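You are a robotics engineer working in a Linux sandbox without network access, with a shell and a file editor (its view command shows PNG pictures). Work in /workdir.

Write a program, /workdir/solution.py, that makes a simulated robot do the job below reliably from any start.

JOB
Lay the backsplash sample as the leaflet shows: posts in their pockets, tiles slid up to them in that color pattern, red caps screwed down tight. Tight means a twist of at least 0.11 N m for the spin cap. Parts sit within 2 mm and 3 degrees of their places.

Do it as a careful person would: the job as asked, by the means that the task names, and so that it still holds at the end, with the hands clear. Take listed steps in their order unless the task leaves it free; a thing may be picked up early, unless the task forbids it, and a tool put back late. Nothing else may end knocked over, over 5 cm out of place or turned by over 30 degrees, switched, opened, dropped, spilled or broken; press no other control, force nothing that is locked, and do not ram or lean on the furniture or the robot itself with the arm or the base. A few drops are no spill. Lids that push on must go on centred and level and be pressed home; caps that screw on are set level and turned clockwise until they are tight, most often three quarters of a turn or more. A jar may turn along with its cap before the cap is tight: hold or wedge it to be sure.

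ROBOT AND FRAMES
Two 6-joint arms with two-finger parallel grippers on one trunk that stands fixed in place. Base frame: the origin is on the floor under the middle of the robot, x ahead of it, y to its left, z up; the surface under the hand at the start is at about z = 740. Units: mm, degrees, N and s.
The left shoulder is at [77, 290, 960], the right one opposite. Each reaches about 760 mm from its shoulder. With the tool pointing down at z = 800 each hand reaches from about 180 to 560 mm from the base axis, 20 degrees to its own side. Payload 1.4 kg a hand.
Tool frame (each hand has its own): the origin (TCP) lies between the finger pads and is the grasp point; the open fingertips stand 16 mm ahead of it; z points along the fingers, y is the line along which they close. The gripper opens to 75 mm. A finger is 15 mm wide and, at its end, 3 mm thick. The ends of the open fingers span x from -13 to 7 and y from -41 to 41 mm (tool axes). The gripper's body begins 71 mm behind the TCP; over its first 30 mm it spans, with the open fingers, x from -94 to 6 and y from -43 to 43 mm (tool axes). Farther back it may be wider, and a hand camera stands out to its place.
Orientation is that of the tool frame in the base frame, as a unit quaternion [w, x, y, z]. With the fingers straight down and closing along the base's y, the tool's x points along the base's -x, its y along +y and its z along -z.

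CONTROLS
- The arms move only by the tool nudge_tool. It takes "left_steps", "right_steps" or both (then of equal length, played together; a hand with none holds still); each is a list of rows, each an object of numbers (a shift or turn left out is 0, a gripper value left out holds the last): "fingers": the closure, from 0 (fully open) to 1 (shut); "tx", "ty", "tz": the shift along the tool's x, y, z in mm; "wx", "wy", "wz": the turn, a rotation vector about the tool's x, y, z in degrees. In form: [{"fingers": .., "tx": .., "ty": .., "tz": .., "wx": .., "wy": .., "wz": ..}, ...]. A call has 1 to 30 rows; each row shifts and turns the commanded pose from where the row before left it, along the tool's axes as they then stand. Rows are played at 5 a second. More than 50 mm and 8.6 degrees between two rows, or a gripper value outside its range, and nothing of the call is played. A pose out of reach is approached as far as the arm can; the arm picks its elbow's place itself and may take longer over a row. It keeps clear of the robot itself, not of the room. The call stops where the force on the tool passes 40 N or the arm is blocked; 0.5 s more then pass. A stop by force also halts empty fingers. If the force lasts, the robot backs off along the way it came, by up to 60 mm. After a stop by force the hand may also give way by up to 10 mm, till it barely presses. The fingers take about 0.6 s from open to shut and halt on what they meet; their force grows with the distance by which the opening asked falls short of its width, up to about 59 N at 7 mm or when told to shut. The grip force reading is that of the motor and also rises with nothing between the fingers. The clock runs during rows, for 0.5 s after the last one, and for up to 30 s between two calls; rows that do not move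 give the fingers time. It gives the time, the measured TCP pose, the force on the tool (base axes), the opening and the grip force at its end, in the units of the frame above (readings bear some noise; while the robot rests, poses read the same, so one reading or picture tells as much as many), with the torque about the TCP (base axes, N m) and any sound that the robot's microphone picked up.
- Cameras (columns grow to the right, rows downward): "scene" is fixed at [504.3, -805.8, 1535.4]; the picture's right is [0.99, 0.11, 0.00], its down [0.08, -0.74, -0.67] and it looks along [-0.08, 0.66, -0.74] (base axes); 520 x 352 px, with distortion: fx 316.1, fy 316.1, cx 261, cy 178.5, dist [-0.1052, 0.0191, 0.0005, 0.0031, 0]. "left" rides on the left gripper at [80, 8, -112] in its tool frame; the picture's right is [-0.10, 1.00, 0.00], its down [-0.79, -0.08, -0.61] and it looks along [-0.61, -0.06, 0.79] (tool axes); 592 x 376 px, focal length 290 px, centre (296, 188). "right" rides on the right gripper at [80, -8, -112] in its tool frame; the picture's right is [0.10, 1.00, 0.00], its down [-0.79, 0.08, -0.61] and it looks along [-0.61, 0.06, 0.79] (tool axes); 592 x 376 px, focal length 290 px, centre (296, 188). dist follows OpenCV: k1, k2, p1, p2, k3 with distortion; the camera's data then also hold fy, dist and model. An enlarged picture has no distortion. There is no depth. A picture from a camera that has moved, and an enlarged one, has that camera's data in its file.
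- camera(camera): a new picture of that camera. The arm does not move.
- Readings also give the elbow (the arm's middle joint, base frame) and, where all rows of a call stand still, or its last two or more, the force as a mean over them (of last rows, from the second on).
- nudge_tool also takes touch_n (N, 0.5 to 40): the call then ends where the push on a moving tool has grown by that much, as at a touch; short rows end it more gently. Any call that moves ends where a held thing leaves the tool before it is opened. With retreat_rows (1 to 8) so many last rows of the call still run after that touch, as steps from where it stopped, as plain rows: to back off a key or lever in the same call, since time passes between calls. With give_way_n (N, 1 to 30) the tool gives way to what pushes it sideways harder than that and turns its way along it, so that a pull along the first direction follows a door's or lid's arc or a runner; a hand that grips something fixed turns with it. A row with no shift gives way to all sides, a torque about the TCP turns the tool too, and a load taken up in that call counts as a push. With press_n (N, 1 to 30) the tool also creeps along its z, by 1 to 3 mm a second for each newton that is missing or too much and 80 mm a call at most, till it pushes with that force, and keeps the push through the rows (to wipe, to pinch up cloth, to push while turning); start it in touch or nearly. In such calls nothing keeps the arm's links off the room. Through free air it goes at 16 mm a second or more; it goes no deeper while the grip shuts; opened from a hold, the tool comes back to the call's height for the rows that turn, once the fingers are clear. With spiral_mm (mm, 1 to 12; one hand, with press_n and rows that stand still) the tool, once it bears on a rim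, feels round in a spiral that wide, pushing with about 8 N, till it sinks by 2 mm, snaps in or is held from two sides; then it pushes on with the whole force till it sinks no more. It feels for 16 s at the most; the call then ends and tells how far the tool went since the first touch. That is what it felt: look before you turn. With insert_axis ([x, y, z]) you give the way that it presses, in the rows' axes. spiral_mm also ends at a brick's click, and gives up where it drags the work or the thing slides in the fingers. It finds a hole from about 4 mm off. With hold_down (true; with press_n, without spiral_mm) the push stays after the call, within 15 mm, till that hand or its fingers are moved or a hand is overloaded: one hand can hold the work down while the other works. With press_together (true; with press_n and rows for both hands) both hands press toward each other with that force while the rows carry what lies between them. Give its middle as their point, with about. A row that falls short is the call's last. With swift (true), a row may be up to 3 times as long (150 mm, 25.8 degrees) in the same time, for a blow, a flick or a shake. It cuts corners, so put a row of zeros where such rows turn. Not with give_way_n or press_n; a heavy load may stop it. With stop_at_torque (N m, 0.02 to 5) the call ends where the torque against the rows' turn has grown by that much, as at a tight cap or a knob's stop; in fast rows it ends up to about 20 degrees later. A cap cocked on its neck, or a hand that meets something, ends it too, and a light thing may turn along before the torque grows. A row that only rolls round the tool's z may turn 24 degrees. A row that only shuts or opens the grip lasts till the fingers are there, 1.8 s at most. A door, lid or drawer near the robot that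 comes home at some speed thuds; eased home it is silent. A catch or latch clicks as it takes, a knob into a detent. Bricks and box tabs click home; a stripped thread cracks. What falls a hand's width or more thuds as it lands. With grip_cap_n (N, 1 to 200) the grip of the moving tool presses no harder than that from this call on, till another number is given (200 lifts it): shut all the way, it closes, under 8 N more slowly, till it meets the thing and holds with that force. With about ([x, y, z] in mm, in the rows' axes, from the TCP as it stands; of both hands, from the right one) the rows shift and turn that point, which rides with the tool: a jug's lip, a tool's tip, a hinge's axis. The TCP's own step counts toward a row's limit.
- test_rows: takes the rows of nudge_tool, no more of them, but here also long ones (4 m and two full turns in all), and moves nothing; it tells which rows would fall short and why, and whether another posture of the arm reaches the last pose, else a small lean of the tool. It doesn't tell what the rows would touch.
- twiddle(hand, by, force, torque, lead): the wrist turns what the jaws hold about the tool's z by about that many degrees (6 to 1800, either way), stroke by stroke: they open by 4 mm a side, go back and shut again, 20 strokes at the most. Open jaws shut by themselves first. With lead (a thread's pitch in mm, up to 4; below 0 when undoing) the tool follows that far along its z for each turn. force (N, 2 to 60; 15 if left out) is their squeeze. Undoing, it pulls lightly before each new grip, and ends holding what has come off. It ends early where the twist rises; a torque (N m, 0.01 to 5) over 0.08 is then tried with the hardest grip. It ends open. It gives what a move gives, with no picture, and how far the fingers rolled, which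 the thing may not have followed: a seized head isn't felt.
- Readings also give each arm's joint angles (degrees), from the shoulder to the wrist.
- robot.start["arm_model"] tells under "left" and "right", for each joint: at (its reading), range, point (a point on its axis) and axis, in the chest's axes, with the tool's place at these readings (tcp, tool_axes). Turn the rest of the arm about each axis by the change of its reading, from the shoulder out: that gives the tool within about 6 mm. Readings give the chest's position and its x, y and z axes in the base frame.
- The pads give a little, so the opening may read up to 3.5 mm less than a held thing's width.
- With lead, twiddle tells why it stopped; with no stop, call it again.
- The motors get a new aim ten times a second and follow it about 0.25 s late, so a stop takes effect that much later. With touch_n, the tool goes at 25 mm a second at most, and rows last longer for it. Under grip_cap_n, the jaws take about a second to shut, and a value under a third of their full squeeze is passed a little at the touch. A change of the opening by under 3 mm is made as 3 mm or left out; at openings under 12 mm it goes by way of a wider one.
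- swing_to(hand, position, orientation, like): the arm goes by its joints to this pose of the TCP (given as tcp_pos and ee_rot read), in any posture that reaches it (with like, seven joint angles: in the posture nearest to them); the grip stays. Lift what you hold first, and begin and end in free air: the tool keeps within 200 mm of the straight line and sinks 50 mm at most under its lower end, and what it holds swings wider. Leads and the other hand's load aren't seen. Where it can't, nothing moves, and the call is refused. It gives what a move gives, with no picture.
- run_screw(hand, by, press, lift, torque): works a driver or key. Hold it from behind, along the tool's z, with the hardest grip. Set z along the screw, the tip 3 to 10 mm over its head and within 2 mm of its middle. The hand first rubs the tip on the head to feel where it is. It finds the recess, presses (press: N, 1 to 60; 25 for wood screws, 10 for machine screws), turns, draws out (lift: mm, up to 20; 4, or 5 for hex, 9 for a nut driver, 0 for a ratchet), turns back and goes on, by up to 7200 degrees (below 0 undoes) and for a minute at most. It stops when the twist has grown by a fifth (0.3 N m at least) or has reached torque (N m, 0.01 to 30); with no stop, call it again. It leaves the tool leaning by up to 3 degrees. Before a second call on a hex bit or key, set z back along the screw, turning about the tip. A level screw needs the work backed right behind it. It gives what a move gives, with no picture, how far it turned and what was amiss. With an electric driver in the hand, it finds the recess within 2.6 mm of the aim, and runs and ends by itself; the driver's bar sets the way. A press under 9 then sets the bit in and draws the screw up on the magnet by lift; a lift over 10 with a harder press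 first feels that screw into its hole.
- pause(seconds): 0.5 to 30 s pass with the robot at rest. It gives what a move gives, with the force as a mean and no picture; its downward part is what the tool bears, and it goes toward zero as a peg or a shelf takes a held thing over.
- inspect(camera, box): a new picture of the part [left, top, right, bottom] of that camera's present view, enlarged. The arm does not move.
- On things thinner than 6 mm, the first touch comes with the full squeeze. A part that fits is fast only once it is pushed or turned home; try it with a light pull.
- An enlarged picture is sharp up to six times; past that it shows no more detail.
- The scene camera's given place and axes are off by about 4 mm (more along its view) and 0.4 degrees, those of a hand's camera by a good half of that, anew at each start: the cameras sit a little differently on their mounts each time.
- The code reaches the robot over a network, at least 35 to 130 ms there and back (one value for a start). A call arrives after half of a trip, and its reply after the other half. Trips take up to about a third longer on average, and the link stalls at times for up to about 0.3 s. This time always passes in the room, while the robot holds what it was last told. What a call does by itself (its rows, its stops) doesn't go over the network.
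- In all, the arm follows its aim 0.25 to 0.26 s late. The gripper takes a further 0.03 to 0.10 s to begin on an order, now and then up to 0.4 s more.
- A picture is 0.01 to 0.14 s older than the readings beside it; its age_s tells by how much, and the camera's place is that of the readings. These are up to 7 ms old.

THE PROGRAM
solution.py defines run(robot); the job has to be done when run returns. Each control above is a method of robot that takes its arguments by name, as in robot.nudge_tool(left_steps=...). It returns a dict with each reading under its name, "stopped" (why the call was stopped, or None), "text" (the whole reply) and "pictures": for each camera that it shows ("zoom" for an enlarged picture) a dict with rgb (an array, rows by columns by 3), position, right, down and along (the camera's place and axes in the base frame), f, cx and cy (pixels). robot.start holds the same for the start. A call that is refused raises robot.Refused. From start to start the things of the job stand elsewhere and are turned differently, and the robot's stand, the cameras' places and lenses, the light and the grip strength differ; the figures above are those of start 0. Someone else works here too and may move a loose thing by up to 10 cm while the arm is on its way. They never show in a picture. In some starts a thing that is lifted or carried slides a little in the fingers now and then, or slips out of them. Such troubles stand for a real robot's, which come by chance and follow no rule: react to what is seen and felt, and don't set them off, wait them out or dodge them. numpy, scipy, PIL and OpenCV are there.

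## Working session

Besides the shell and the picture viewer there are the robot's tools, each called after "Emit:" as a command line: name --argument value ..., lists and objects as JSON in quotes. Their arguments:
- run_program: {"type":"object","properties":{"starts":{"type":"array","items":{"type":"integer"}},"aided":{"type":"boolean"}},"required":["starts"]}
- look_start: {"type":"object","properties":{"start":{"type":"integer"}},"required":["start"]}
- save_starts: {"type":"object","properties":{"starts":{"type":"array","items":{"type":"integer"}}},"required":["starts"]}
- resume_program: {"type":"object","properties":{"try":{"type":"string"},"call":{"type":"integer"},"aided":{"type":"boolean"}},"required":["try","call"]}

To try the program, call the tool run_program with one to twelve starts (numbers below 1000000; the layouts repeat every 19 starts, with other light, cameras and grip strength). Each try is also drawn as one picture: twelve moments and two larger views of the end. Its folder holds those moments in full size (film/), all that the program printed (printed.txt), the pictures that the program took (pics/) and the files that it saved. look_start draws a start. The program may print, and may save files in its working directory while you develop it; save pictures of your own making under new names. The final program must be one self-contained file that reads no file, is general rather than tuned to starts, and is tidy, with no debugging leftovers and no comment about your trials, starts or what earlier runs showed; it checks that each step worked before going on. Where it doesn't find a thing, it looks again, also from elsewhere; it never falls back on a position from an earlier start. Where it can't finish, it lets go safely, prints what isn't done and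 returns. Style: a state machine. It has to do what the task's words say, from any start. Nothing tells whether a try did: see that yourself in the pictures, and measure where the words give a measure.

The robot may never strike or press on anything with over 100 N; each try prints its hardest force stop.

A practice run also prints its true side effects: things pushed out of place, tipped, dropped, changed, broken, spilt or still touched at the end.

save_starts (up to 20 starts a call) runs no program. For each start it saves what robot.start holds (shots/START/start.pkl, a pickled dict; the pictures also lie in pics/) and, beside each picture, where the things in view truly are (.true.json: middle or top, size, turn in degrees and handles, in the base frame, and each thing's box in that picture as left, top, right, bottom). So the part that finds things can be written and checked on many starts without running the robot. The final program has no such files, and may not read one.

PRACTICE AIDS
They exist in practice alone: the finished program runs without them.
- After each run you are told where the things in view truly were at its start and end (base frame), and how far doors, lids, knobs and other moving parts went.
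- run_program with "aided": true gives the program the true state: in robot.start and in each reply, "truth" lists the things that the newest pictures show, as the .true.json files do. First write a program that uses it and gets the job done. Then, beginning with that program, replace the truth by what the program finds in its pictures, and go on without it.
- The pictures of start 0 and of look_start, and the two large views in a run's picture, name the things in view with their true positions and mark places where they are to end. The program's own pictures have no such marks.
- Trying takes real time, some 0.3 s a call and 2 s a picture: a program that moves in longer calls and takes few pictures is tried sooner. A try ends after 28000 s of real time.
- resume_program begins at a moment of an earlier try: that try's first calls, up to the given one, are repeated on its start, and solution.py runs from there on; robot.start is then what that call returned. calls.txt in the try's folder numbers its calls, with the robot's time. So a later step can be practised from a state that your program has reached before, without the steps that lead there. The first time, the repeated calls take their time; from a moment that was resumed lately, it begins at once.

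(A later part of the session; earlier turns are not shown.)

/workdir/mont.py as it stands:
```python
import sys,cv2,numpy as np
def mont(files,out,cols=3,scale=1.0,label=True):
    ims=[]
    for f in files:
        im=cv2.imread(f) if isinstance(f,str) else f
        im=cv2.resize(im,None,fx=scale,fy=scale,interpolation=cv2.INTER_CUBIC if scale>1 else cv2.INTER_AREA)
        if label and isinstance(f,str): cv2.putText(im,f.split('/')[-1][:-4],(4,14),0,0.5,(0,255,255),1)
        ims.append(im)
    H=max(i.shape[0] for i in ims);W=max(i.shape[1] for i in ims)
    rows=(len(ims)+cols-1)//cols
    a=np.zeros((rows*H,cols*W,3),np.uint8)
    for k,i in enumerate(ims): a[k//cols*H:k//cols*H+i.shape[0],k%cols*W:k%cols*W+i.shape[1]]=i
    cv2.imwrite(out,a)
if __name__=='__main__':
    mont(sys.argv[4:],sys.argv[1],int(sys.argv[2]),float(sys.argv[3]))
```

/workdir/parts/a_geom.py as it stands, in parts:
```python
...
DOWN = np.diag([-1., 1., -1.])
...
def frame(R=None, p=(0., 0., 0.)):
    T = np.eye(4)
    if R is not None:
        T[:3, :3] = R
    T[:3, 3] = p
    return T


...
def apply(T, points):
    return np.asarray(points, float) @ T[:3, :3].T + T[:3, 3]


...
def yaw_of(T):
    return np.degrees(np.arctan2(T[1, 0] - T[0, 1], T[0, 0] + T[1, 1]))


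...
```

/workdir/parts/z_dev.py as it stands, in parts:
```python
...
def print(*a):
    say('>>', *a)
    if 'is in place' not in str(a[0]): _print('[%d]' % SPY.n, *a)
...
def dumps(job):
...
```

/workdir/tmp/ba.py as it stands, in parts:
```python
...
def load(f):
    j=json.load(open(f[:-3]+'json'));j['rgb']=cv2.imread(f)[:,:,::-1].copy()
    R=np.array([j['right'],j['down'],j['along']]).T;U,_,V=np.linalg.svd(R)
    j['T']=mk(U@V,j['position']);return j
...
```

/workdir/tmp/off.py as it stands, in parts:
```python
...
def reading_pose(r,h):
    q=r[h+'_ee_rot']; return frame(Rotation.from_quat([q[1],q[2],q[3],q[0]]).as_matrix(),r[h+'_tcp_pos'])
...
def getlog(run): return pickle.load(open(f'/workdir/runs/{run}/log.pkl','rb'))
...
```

View /workdir/tmp/m.png

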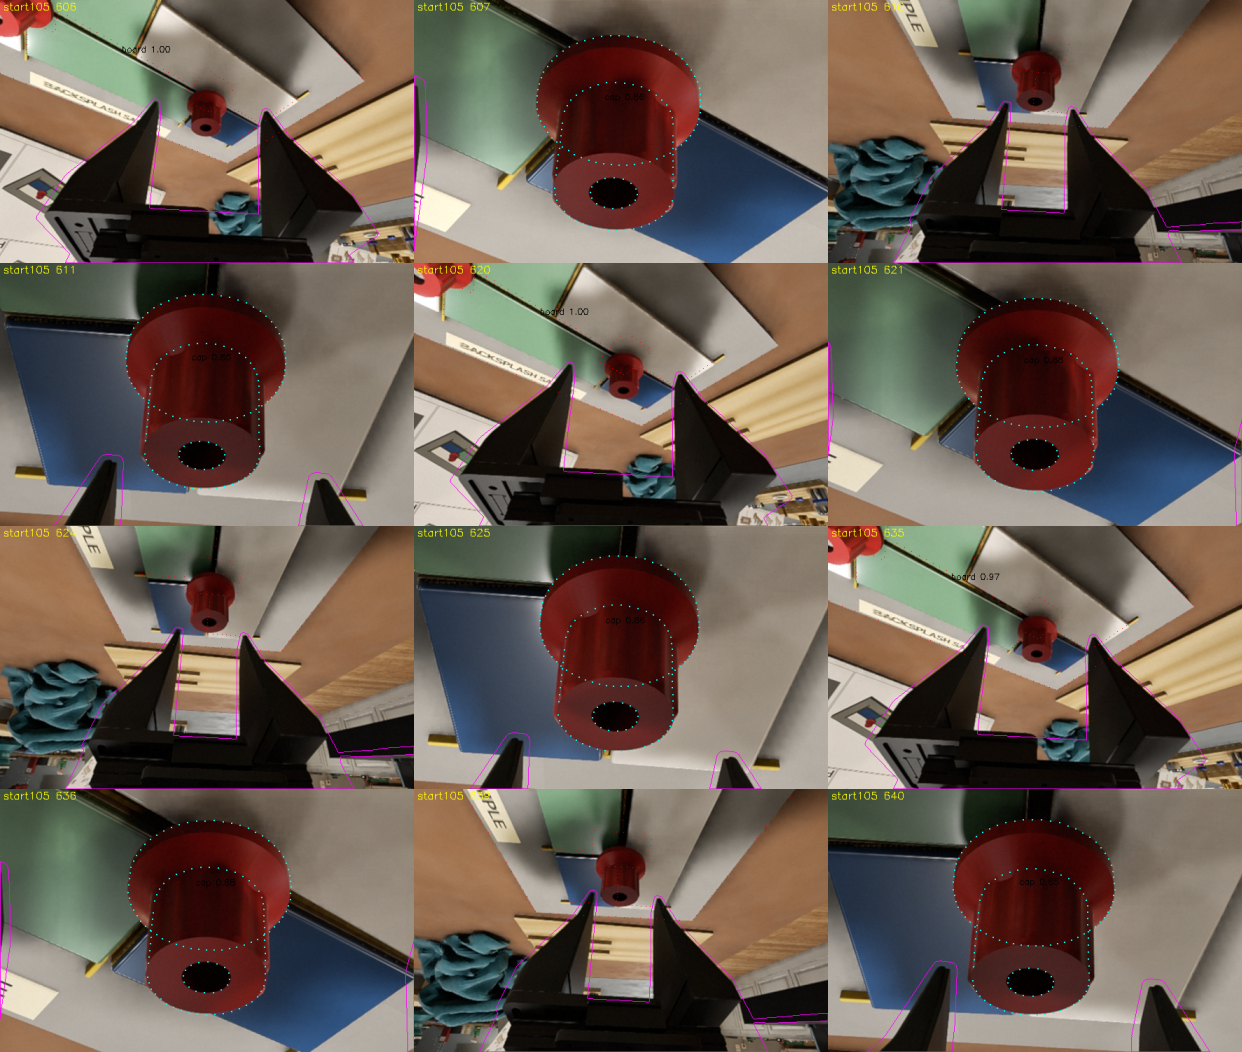

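```bash
cd /workdir/tmp && cat > f7.py <<'E'
from off import *
np.set_printoptions(precision=1,suppress=True,linewidth=220)
run=sys.argv[1];L=getlog(run);a,b=map(int,sys.argv[2:4])
for l in L['log']:
    if a<=l['n']<=b and l['name'] in('nudge_tool','swing_to'):
        h=l['args'].get('hand') or ('left' if 'left_steps' in l['args'] else 'right');r=l['r'];rows=l['args'].get(h+'_steps',[])
        T=reading_pose(r,h)
        print(l['n'],l['name'][:5],'t%.1f'%r['t'],len(rows),'f',[round(x['fingers'],2) for x in rows if 'fingers' in x],'tcp',T[:3,3],'tip',apply(T,(0,0,16)),'yaw %.0f'%yaw_of(T@frame(DOWN)),'gap',r[h+'_finger_gap'],r[h+'_finger_force'],'F',r[h+'_wrist_force'],'M',r[h+'_moment'][2])
E
python3 f7.py 026_start105 611 665; echo; python3 f7.py 026_start94 549 626
```

```text
612 nudge t837.5 4 f [] tcp [542.  -40.2 800.9] tip [542.7 -33.6 786.3] yaw 87 gap 43.9 0.0 F [0.7, 0.0, 1.3] M -0.01
613 nudge t839.2 5 f [1.0] tcp [543.1 -40.3 800.7] tip [543.8 -33.6 786.2] yaw 88 gap 26.4 20.3 F [1.0, 1.0, -0.5] M 0.0
614 nudge t840.3 3 f [] tcp [543.  -40.3 800.7] tip [543.7 -33.6 786.2] yaw 88 gap 26.4 21.1 F [0.1, 0.3, 0.1] M -0.02
615 nudge t841.3 2 f [] tcp [543.  -40.3 800.7] tip [543.7 -33.6 786.2] yaw 88 gap 26.4 20.7 F [0.6, 0.4, 0.4] M 0.0
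616 nudge t842.4 2 f [0.51] tcp [543.3 -40.4 800.9] tip [544.  -33.7 786.4] yaw 88 gap 36.4 0.0 F [2.1, 2.5, 0.5] M -0.02
617 nudge t843.8 4 f [] tcp [542.3 -40.4 836.4] tip [543.  -33.7 821.9] yaw 88 gap 36.4 0.1 F [-4.1, -2.5, -0.1] M -0.01
618 nudge t847.2 14 f [0.0] tcp [512.6 -56.8 833.4] tip [516.8 -54.8 818.1] yaw 29 gap 75.0 0.0 F [-1.4, -1.3, -0.3] M 0.04
619 swing t848.0 0 f [] tcp [512.6 -56.5 833.6] tip [516.8 -54.5 818.3] yaw 29 gap 75.0 0.1 F [1.1, 0.3, -0.8] M 0.02
622 nudge t851.6 14 f [0.41] tcp [542.4 -37.8 830.5] tip [543.2 -31.2 815.9] yaw 87 gap 43.9 0.0 F [0.5, 0.8, 0.3] M -0.04
623 swing t852.4 0 f [] tcp [541.2 -38.6 827.7] tip [541.9 -32.1 813.1] yaw 87 gap 43.9 0.1 F [2.2, 1.8, 0.0] M -0.02
626 nudge t853.9 4 f [] tcp [543.3 -41.  803. ] tip [544.  -34.4 788.4] yaw 88 gap 43.9 0.0 F [0.7, 2.1, 1.5] M -0.05
627 nudge t854.9 2 f [] tcp [542.9 -39.9 800.2] tip [543.6 -33.3 785.7] yaw 88 gap 43.9 0.0 F [5.1, 2.2, 0.9] M -0.03
628 nudge t856.8 5 f [1.0] tcp [541.1 -41.  795.3] tip [541.7 -34.4 780.7] yaw 88 gap 35.7 22.7 F [-4.2, -1.8, -0.3] M -0.01
629 nudge t858.0 3 f [] tcp [541.1 -41.1 795.3] tip [541.7 -34.5 780.7] yaw 88 gap 35.7 22.2 F [-4.8, -2.4, 0.3] M -0.02
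630 nudge t859.0 2 f [] tcp [541.3 -40.9 794.1] tip [541.9 -34.3 779.5] yaw 88 gap 35.7 21.9 F [4.2, 1.8, -0.1] M 0.0
631 nudge t859.9 2 f [0.39] tcp [540.2 -41.6 792.7] tip [540.7 -35.1 778.1] yaw 88 gap 45.8 0.0 F [3.0, 2.3, 0.0] M 0.01
632 nudge t861.9 7 f [] tcp [539.6 -42.3 834.1] tip [540.1 -35.8 819.5] yaw 88 gap 45.8 0.1 F [-4.8, -2.1, -1.4] M 0.02
633 nudge t865.3 14 f [0.0] tcp [512.1 -54.6 831.8] tip [516.3 -52.7 816.5] yaw 28 gap 74.7 0.0 F [3.5, 1.8, -0.2] M 0.04
634 swing t866.0 0 f [] tcp [512.4 -55.  831.1] tip [516.5 -53.1 815.8] yaw 28 gap 74.7 0.1 F [-2.3, -0.5, -0.6] M 0.01
637 nudge t869.6 14 f [0.41] tcp [537.9 -40.6 819.2] tip [538.5 -34.2 804.5] yaw 87 gap 43.6 0.0 F [3.7, 1.4, 0.4] M -0.02
638 swing t870.4 0 f [] tcp [537.8 -40.7 819.1] tip [538.4 -34.3 804.4] yaw 87 gap 43.6 0.1 F [0.9, 0.0, 0.4] M -0.06
641 nudge t871.7 3 f [] tcp [541.9 -40.1 801.8] tip [542.5 -33.5 787.2] yaw 88 gap 43.6 0.1 F [0.6, -0.2, 1.3] M -0.04
642 nudge t874.1 5 f [1.0] tcp [542.9 -40.1 800.3] tip [543.6 -33.4 785.8] yaw 87 gap 26.2 21.9 F [2.9, 0.7, 2.7] M -0.02
643 nudge t876.5 9 f [] tcp [541.2 -35.1 802.9] tip [547.8 -31.7 788.7] yaw 27 gap 26.2 22.0 F [0.7, 0.5, 1.6] M 0.04
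644 nudge t879.0 10 f [] tcp [543.6 -32.4 802.4] tip [550.2 -35.8 788.2] yaw -33 gap 26.2 21.7 F [4.4, 3.4, 2.2] M 0.1
645 nudge t880.0 2 f [] tcp [543.4 -32.8 802.6] tip [550.  -36.1 788.4] yaw -33 gap 26.2 22.5 F [-2.3, -2.9, 0.0] M 0.02
646 nudge t881.1 2 f [0.41] tcp [543.5 -32.7 802.7] tip [550.1 -36.  788.5] yaw -33 gap 44.2 0.0 F [-1.9, -1.7, -0.3] M 0.01
647 nudge t885.1 17 f [] tcp [541.1 -41.6 797.6] tip [541.8 -35.  783.1] yaw 87 gap 44.2 0.1 F [-6.7, -2.5, 0.1] M -0.06
648 nudge t886.0 2 f [] tcp [541.2 -38.8 797.9] tip [541.8 -32.2 783.3] yaw 88 gap 44.2 0.1 F [-5.6, -2.8, 0.2] M 0.0
649 nudge t887.0 2 f [] tcp [542.8 -41.  798.1] tip [543.5 -34.4 783.5] yaw 87 gap 44.2 0.0 F [4.2, 1.8, 0.0] M -0.02
650 nudge t887.9 2 f [] tcp [539.  -40.5 799. ] tip [539.6 -33.9 784.4] yaw 87 gap 44.2 0.0 F [5.1, 2.2, -1.0] M 0.02
651 nudge t888.9 2 f [] tcp [542.2 -41.3 801.5] tip [542.9 -34.7 787. ] yaw 87 gap 44.2 0.0 F [-5.2, -2.0, 0.1] M -0.01
652 nudge t891.3 5 f [1.0] tcp [542.7 -42.3 800.2] tip [543.4 -35.7 785.6] yaw 87 gap 26.2 21.4 F [-4.4, -1.1, 0.8] M -0.03
653 nudge t893.6 9 f [] tcp [541.2 -36.1 802.8] tip [547.7 -32.7 788.6] yaw 27 gap 26.2 22.2 F [1.5, 2.0, 0.3] M 0.05
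654 nudge t896.3 10 f [] tcp [543.  -33.4 802.2] tip [549.7 -36.7 788. ] yaw -33 gap 26.2 21.9 F [0.5, 0.9, 0.5] M 0.05
655 nudge t897.2 2 f [] tcp [543.2 -33.9 802.5] tip [549.8 -37.2 788.3] yaw -33 gap 26.2 21.7 F [3.4, 1.9, 1.3] M 0.05
656 nudge t898.4 2 f [0.41] tcp [543.  -33.7 802.5] tip [549.6 -37.  788.3] yaw -33 gap 44.2 0.0 F [2.8, 2.6, -0.9] M 0.0
657 nudge t902.3 17 f [] tcp [543.  -40.2 799.7] tip [543.8 -33.6 785.1] yaw 88 gap 44.2 0.1 F [-5.9, -2.2, 0.0] M -0.03
658 nudge t903.3 2 f [] tcp [542.4 -40.9 796.7] tip [543.  -34.3 782.1] yaw 87 gap 44.2 0.0 F [-4.9, -1.3, -0.5] M 0.0
659 nudge t904.2 2 f [] tcp [541.5 -40.6 796.8] tip [542.1 -34.  782.2] yaw 87 gap 44.2 0.1 F [-0.4, -0.4, -1.6] M -0.05
660 nudge t905.2 2 f [] tcp [542.3 -40.3 801.1] tip [543.  -33.7 786.6] yaw 88 gap 44.2 0.1 F [7.5, 4.0, -0.7] M 0.0
661 nudge t907.8 5 f [1.0] tcp [541.9 -41.  800.3] tip [542.6 -34.4 785.8] yaw 88 gap 26.4 21.1 F [0.2, 1.5, -1.0] M -0.03
662 nudge t910.1 9 f [] tcp [541.  -35.8 801.7] tip [547.6 -32.4 787.5] yaw 27 gap 26.4 20.5 F [3.1, 2.6, 0.6] M 0.03
663 nudge t912.7 10 f [] tcp [543.  -33.3 800.7] tip [549.6 -36.7 786.5] yaw -33 gap 26.4 21.4 F [-5.1, -3.5, 0.9] M 0.03
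664 nudge t913.6 2 f [] tcp [543.1 -32.4 801.4] tip [549.7 -35.7 787.2] yaw -33 gap 26.4 21.8 F [2.1, 1.4, 0.5] M 0.01
665 nudge t914.8 2 f [0.41] tcp [543.3 -32.9 801.3] tip [549.9 -36.2 787.1] yaw -33 gap 44.4 0.0 F [-0.4, -0.1, 0.1] M -0.01

551 nudge t798.0 4 f [] tcp [ 454.5 -196.6  798.1] tip [ 454.5 -196.3  782.1] yaw 109 gap 44.1 0.1 F [-0.3, 0.9, 1.0] M -0.01
552 nudge t799.1 2 f [] tcp [ 455.2 -195.7  797.7] tip [ 455.2 -195.4  781.7] yaw 109 gap 44.1 0.0 F [-2.0, -0.9, 0.4] M -0.02
553 nudge t800.2 2 f [] tcp [ 457.1 -195.2  798.5] tip [ 457.2 -194.9  782.5] yaw 109 gap 44.1 0.0 F [-4.2, -0.7, -0.5] M -0.03
554 nudge t802.6 5 f [1.0] tcp [ 457.5 -195.   798.8] tip [ 457.6 -194.8  782.8] yaw 109 gap 27.0 22.6 F [-1.9, -1.5, 0.6] M -0.02
555 nudge t805.2 10 f [] tcp [ 456.  -194.4  798.1] tip [ 456.2 -194.1  782.1] yaw 49 gap 27.0 22.9 F [-3.3, -1.2, 1.2] M 0.05
556 nudge t807.8 10 f [] tcp [ 457.9 -193.1  798.8] tip [ 458.1 -192.8  782.8] yaw -11 gap 27.0 22.2 F [3.7, 1.5, 0.6] M 0.05
557 nudge t810.5 10 f [] tcp [ 460.  -192.9  798.9] tip [ 460.2 -192.6  782.9] yaw -71 gap 27.0 21.8 F [4.8, 1.6, -0.4] M 0.06
558 nudge t811.5 2 f [] tcp [ 459.3 -192.3  798.6] tip [ 459.5 -192.   782.6] yaw -71 gap 27.0 22.4 F [-0.4, -0.6, 0.6] M 0.02
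559 nudge t812.6 2 f [0.41] tcp [ 459.2 -192.3  798.6] tip [ 459.4 -192.   782.6] yaw -71 gap 43.7 0.0 F [-0.5, -0.1, 0.2] M -0.02
560 nudge t818.4 25 f [] tcp [ 457.8 -195.8  797. ] tip [ 458.  -195.5  781. ] yaw 108 gap 43.7 0.2 F [1.8, 0.5, -1.3] M -0.05
561 nudge t819.4 2 f [] tcp [ 458.3 -195.8  799.1] tip [ 458.4 -195.5  783.1] yaw 108 gap 43.7 0.1 F [-1.4, -0.5, -2.3] M -0.02
562 nudge t820.3 2 f [] tcp [ 458.8 -195.3  797.7] tip [ 459.  -194.9  781.7] yaw 109 gap 43.7 0.3 F [2.8, 1.1, -0.5] M -0.01
563 nudge t822.8 5 f [1.0] tcp [ 456.9 -195.5  796.7] tip [ 457.1 -195.2  780.7] yaw 109 gap 27.0 22.6 F [0.8, -0.9, 0.2] M 0.02
564 nudge t825.4 10 f [] tcp [ 455.4 -195.   795.3] tip [ 455.5 -194.8  779.3] yaw 49 gap 27.0 22.1 F [-6.0, -1.1, 1.4] M 0.0
565 nudge t828.0 10 f [] tcp [ 456.1 -192.7  796. ] tip [ 456.3 -192.4  780. ] yaw -11 gap 27.0 22.0 F [3.0, 2.2, 0.5] M 0.02
566 nudge t830.5 10 f [] tcp [ 459.  -191.5  796.1] tip [ 459.2 -191.2  780.1] yaw -71 gap 27.0 22.3 F [2.5, 0.3, -0.1] M 0.03
567 nudge t831.5 2 f [] tcp [ 458.4 -190.3  795.9] tip [ 458.6 -190.   779.9] yaw -71 gap 27.0 22.7 F [-0.2, 0.0, 1.7] M 0.04
568 nudge t832.7 2 f [0.41] tcp [ 458.3 -190.3  795.9] tip [ 458.5 -190.   779.9] yaw -71 gap 43.7 0.1 F [-0.7, -0.3, -0.6] M -0.03
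569 nudge t838.3 25 f [] tcp [ 457.2 -194.9  794.8] tip [ 457.3 -194.6  778.8] yaw 109 gap 43.7 0.0 F [0.8, -0.4, -0.9] M -0.05
570 nudge t839.3 2 f [] tcp [ 457.3 -196.2  795.5] tip [ 457.4 -195.9  779.5] yaw 109 gap 43.7 0.2 F [1.8, 0.1, -0.4] M 0.0
571 nudge t841.9 5 f [1.0] tcp [ 457.2 -196.5  796. ] tip [ 457.3 -196.2  780. ] yaw 109 gap 26.6 21.9 F [0.1, -0.2, 0.3] M -0.05
572 nudge t844.3 9 f [] tcp [ 455.3 -194.8  794.8] tip [ 455.4 -194.6  778.8] yaw 49 gap 26.6 21.7 F [-3.1, -1.1, 1.6] M 0.06
573 nudge t846.9 10 f [] tcp [ 456.3 -192.6  795.3] tip [ 456.5 -192.3  779.3] yaw -11 gap 26.6 22.1 F [4.0, 0.5, 1.3] M 0.07
574 nudge t849.4 10 f [] tcp [ 459.1 -191.5  795.1] tip [ 459.3 -191.2  779.1] yaw -71 gap 26.6 21.7 F [4.0, 0.9, 0.8] M 0.04
575 nudge t850.4 2 f [] tcp [ 458.5 -190.1  795.2] tip [ 458.7 -189.8  779.2] yaw -71 gap 26.6 22.2 F [1.1, 0.8, 1.2] M 0.04
576 nudge t851.6 2 f [0.41] tcp [ 458.6 -190.3  795. ] tip [ 458.8 -189.9  779. ] yaw -71 gap 43.7 0.1 F [0.7, 0.3, 0.7] M 0.02
577 nudge t857.2 25 f [] tcp [ 457.4 -194.7  794.3] tip [ 457.5 -194.4  778.3] yaw 108 gap 43.7 0.0 F [4.0, 1.1, 0.0] M 0.01
578 nudge t858.2 2 f [] tcp [ 456.6 -195.9  794. ] tip [ 456.7 -195.6  778. ] yaw 108 gap 43.7 0.1 F [2.5, 0.8, -0.5] M -0.03
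579 nudge t860.8 5 f [1.0] tcp [ 456.3 -195.9  794.4] tip [ 456.4 -195.5  778.4] yaw 109 gap 26.6 21.9 F [1.3, 0.6, -0.4] M 0.02
580 nudge t863.1 9 f [] tcp [ 455.3 -194.2  793.5] tip [ 455.5 -194.   777.5] yaw 49 gap 26.6 22.5 F [-3.5, -0.6, 1.3] M 0.03
581 nudge t865.7 10 f [] tcp [ 457.5 -192.5  793.9] tip [ 457.7 -192.3  777.9] yaw -11 gap 26.6 22.2 F [4.0, 1.3, 1.0] M 0.04
582 nudge t868.3 10 f [] tcp [ 459.6 -192.8  793.8] tip [ 459.9 -192.6  777.8] yaw -71 gap 26.6 22.0 F [1.8, 0.3, 1.5] M 0.06
583 nudge t869.3 2 f [] tcp [ 459.3 -191.6  793.7] tip [ 459.5 -191.4  777.7] yaw -71 gap 26.6 21.6 F [2.5, 0.0, 0.1] M -0.01
584 nudge t870.5 2 f [0.41] tcp [ 459.3 -191.7  793.6] tip [ 459.5 -191.5  777.6] yaw -71 gap 43.3 0.0 F [0.5, -0.1, 0.2] M -0.02
585 nudge t876.1 25 f [] tcp [ 458.1 -193.9  792. ] tip [ 458.3 -193.6  776. ] yaw 109 gap 43.3 0.0 F [2.6, 1.3, -1.4] M -0.04
586 nudge t877.0 2 f [] tcp [ 455.6 -195.9  792.1] tip [ 455.6 -195.6  776.1] yaw 109 gap 43.3 0.0 F [-0.1, 0.0, -1.6] M 0.03
587 nudge t878.0 2 f [] tcp [ 458.8 -194.9  793.8] tip [ 459.  -194.6  777.8] yaw 109 gap 43.3 0.1 F [-1.1, -0.5, 0.0] M 0.01
588 nudge t880.4 5 f [1.0] tcp [ 458.7 -194.2  794.1] tip [ 458.9 -193.9  778.1] yaw 109 gap 26.2 22.2 F [-1.2, -0.5, -1.1] M 0.05
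589 nudge t883.0 10 f [] tcp [ 455.6 -194.7  792.4] tip [ 455.8 -194.5  776.4] yaw 49 gap 26.2 22.1 F [-6.2, -2.0, 2.6] M 0.04
590 nudge t885.6 10 f [] tcp [ 456.7 -192.8  793.2] tip [ 456.9 -192.6  777.2] yaw -11 gap 26.2 21.9 F [-0.7, 0.3, 0.4] M 0.03
591 nudge t887.0 4 f [] tcp [ 457.4 -192.7  793.5] tip [ 457.6 -192.5  777.5] yaw -26 gap 26.2 22.2 F [5.8, 1.6, 1.7] M 0.01
592 nudge t888.3 4 f [] tcp [ 457.6 -192.2  793.4] tip [ 457.8 -192.   777.4] yaw -41 gap 26.2 22.3 F [2.9, 0.8, 2.6] M 0.03
593 nudge t889.7 4 f [] tcp [ 458.4 -192.   793.6] tip [ 458.6 -191.7  777.6] yaw -56 gap 26.2 21.9 F [4.0, 0.9, 0.5] M 0.09
594 nudge t891.1 4 f [] tcp [ 459.  -192.   793.4] tip [ 459.2 -191.7  777.4] yaw -71 gap 26.2 21.9 F [2.2, 0.8, 1.9] M 0.03
595 nudge t892.1 2 f [] tcp [ 458.5 -190.8  793.1] tip [ 458.7 -190.6  777.1] yaw -71 gap 26.2 22.5 F [1.9, -0.2, 1.5] M 0.01
596 nudge t893.3 2 f [0.41] tcp [ 458.4 -190.4  793. ] tip [ 458.6 -190.2  777. ] yaw -71 gap 44.5 0.1 F [0.5, -0.6, -0.7] M 0.0
597 nudge t898.9 25 f [] tcp [ 458.1 -193.4  789.8] tip [ 458.3 -193.1  773.8] yaw 109 gap 44.5 0.0 F [2.9, 0.4, -1.0] M -0.03
598 nudge t899.9 2 f [] tcp [ 458.3 -194.4  790.2] tip [ 458.5 -194.1  774.2] yaw 109 gap 44.5 0.0 F [0.0, -0.7, -1.5] M -0.06
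599 nudge t900.9 2 f [] tcp [ 457.8 -194.3  790.5] tip [ 458.  -194.   774.5] yaw 109 gap 44.5 0.1 F [2.9, 0.3, -0.7] M 0.02
600 nudge t903.5 5 f [1.0] tcp [ 457.8 -194.4  790.6] tip [ 457.9 -194.   774.6] yaw 109 gap 26.2 22.8 F [1.6, 0.5, 0.3] M 0.01
601 nudge t904.6 3 f [] tcp [ 457.4 -194.5  789.7] tip [ 457.6 -194.2  773.7] yaw 94 gap 26.2 22.4 F [-2.6, -0.8, 2.1] M 0.04
602 nudge t906.0 4 f [] tcp [ 457.1 -194.5  789.6] tip [ 457.3 -194.3  773.6] yaw 79 gap 26.2 22.6 F [-2.7, -1.0, 1.2] M 0.05
603 nudge t907.4 4 f [] tcp [ 456.5 -194.3  789.4] tip [ 456.7 -194.1  773.4] yaw 64 gap 26.2 23.1 F [-3.3, -1.1, 1.1] M 0.07
604 nudge t908.8 4 f [] tcp [ 456.5 -193.8  789.4] tip [ 456.7 -193.6  773.4] yaw 49 gap 26.2 22.4 F [0.1, 0.2, 1.5] M 0.04
605 nudge t910.2 4 f [] tcp [ 456.1 -193.7  789.4] tip [ 456.3 -193.5  773.4] yaw 34 gap 26.2 22.5 F [-3.8, -0.9, 1.1] M 0.04
606 nudge t911.5 4 f [] tcp [ 456.2 -193.5  789.4] tip [ 456.4 -193.3  773.4] yaw 19 gap 26.2 22.6 F [-3.4, -0.7, 1.6] M 0.05
607 nudge t912.9 4 f [] tcp [ 456.7 -192.7  790.5] tip [ 457.  -192.5  774.5] yaw 4 gap 26.2 22.9 F [4.9, 1.6, 0.2] M 0.08
608 nudge t914.3 4 f [] tcp [ 456.9 -192.3  790.3] tip [ 457.2 -192.1  774.3] yaw -11 gap 26.2 22.5 F [0.1, 0.1, 1.3] M 0.0
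609 nudge t915.7 4 f [] tcp [ 457.6 -192.5  790.3] tip [ 457.8 -192.3  774.3] yaw -26 gap 26.2 23.1 F [3.1, 0.6, 0.3] M 0.07
610 nudge t917.1 4 f [] tcp [ 458.1 -192.5  790.3] tip [ 458.3 -192.3  774.3] yaw -41 gap 26.2 23.0 F [4.1, 0.1, 0.2] M 0.05
611 nudge t918.5 4 f [] tcp [ 458.4 -192.5  790.4] tip [ 458.6 -192.3  774.4] yaw -56 gap 26.2 22.1 F [3.4, -0.3, -0.3] M 0.02
612 nudge t919.9 4 f [] tcp [ 459.1 -192.4  790.4] tip [ 459.3 -192.2  774.4] yaw -71 gap 26.2 22.3 F [2.9, 0.0, 0.0] M 0.05
613 nudge t920.8 2 f [] tcp [ 458.3 -191.1  790. ] tip [ 458.5 -190.9  774. ] yaw -71 gap 26.2 22.3 F [0.6, 0.8, 0.2] M 0.05
614 nudge t922.0 2 f [0.41] tcp [ 458.5 -191.   790. ] tip [ 458.7 -190.8  774. ] yaw -71 gap 44.5 0.0 F [1.1, 0.4, 0.5] M 0.01
615 nudge t927.6 25 f [] tcp [ 456.1 -193.6  789.2] tip [ 456.3 -193.3  773.2] yaw 108 gap 44.5 0.0 F [1.6, 0.2, -1.2] M -0.02
616 nudge t928.6 2 f [] tcp [ 456.6 -194.7  789.2] tip [ 456.8 -194.4  773.2] yaw 108 gap 44.5 0.1 F [0.3, -0.1, -0.9] M -0.03
617 nudge t931.2 5 f [1.0] tcp [ 458.2 -194.3  790.6] tip [ 458.4 -194.   774.6] yaw 109 gap 26.2 22.1 F [-2.0, -1.3, -0.5] M 0.02
618 nudge t932.4 3 f [] tcp [ 458.  -194.5  789.9] tip [ 458.2 -194.3  773.9] yaw 94 gap 26.2 22.4 F [-1.1, -1.4, 1.4] M 0.05
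619 nudge t933.7 4 f [] tcp [ 457.6 -194.3  789.8] tip [ 457.7 -194.2  773.8] yaw 81 gap 26.2 22.4 F [0.1, -0.1, 1.2] M 0.34
620 nudge t934.7 2 f [] tcp [ 457.1 -192.9  790.2] tip [ 457.2 -192.8  774.2] yaw 81 gap 26.2 22.5 F [-1.9, -1.2, 0.9] M 0.12
621 nudge t936.1 2 f [0.41] tcp [ 457.1 -192.9  790.2] tip [ 457.2 -192.8  774.2] yaw 81 gap 44.5 0.1 F [-2.4, -0.5, 1.2] M 0.07
622 nudge t937.5 4 f [] tcp [ 457.2 -191.8  818.6] tip [ 457.4 -191.7  802.6] yaw 81 gap 44.5 0.0 F [-2.6, -1.7, -1.5] M 0.02
623 nudge t939.3 6 f [1.0] tcp [ 457.5 -182.2  822.4] tip [ 457.6 -182.   806.4] yaw 83 gap 0.0 44.5 F [-0.1, -0.5, 0.0] M -0.06
624 swing t940.0 0 f [] tcp [ 457.6 -183.   822.5] tip [ 457.7 -182.8  806.5] yaw 83 gap 0.0 44.6 F [0.2, 0.2, -1.0] M -0.02
```

```bash
cd /workdir && ls start0/pics shots/0 shots/0/pics; python3 -c "
import json
j=json.load(open('shots/0/pics/000_scene.true.json'))
print(json.dumps(j)[:2500])"; cat start0/pics/000_scene.json | head -c 1200
```

```text
shots/0:
pics
start.pkl

shots/0/pics:
000_left.json
000_left.png
000_left.true.json
000_right.json
000_right.png
000_right.true.json
000_scene.json
000_scene.png
000_scene.true.json

start0/pics:
000_left.json
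000_left.png
000_right.json
000_right.png
000_scene.json
000_scene.png
{"time_s": 0.0, "things": [{"name": "tile backer board", "centre": [382.0, -107.0, 749.0], "size": [370.0, 200.0, 18.0], "yaw": -65.0, "tilt": 0, "foot_top_z": [740.0, 758.0], "box": [207, 137, 298, 232]}, {"name": "green long tile", "centre": [537.0, -436.0, 758.0], "size": [150.0, 50.0, 8.0], "yaw": -94.0, "tilt": 0, "foot_top_z": [754.0, 762.0], "box": [276, 247, 302, 304]}, {"name": "white long tile", "centre": [542.0, 253.0, 758.0], "size": [150.0, 50.0, 8.0], "yaw": -80.0, "tilt": 0, "foot_top_z": [754.0, 762.0], "box": [291, 102, 308, 127]}, {"name": "green long tile", "centre": [463.0, 240.0, 758.0], "size": [150.0, 50.0, 8.0], "yaw": -80.0, "tilt": 0, "foot_top_z": [754.0, 762.0], "box": [272, 103, 288, 127]}, {"name": "white half tile", "centre": [457.0, -431.0, 758.0], "size": [74.0, 50.0, 8.0], "yaw": -94.0, "tilt": 0, "foot_top_z": [754.0, 762.0], "box": [247, 254, 271, 283]}, {"name": "blue half tile", "centre": [377.0, -426.0, 758.0], "size": [74.0, 50.0, 8.0], "yaw": -94.0, "tilt": 0, "foot_top_z": [754.0, 762.0], "box": [217, 249, 242, 278]}, {"name": "leveling post", "centre": [307.0, 166.0, 764.0], "size": [34.0, 44.0, 36.0], "yaw": 167.0, "tilt": 0, "foot_top_z": [746.0, 781.0], "box": [233, 118, 245, 130]}, {"name": "leveling post", "centre": [393.0, -529.0, 761.0], "size": [34.0, 44.0, 36.0], "yaw": 178.0, "tilt": 10, "foot_top_z": [740.0, 782.0], "box": [221, 293, 238, 313]}, {"name": "spin cap", "centre": [365.0, 300.0, 760.0], "size": [38.0, 38.0, 29.0], "yaw": 40.0, "tilt": 0, "foot_top_z": [746.0, 775.0], "box": [253, 99, 262, 109]}, {"name": "spin cap", "centre": [281.0, -377.0, 760.0], "size": [38.0, 38.0, 29.0], "yaw": 157.0, "tilt": 0, "foot_top_z": [746.0, 775.0], "box":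 [192, 239, 206, 252]}, {"name": "right tile board", "centre": [422.0, -429.0, 747.0], "size": [170.0, 300.0, 14.0], "yaw": -94.0, "tilt": 0, "foot_top_z": [740.0, 754.0], "box": [182, 234, 305, 310]}, {"name": "left tile board", "centre": [429.0, 234.0, 747.0], "size": [170.0, 300.0, 14.0], "yaw": -80.0, "tilt": 0, "foot_top_z": [740.0, 754.0], "box": [234, 104, 311, 134]}]}
{"position": [504.3, -805.8, 1535.4], "right": [0.9936, 0.1133, 0.0], "down": [0.0844, -0.74, -0.6673], "along": [-0.0756, 0.663, -0.7448], "f": 316.1, "cx": 261.0, "cy": 178.5, "fy": 316.1, "dist": [-0.1052, 0.0191, 0.0005, 0.0031, 0], "model": "radial", "age_s": 0.098}
```

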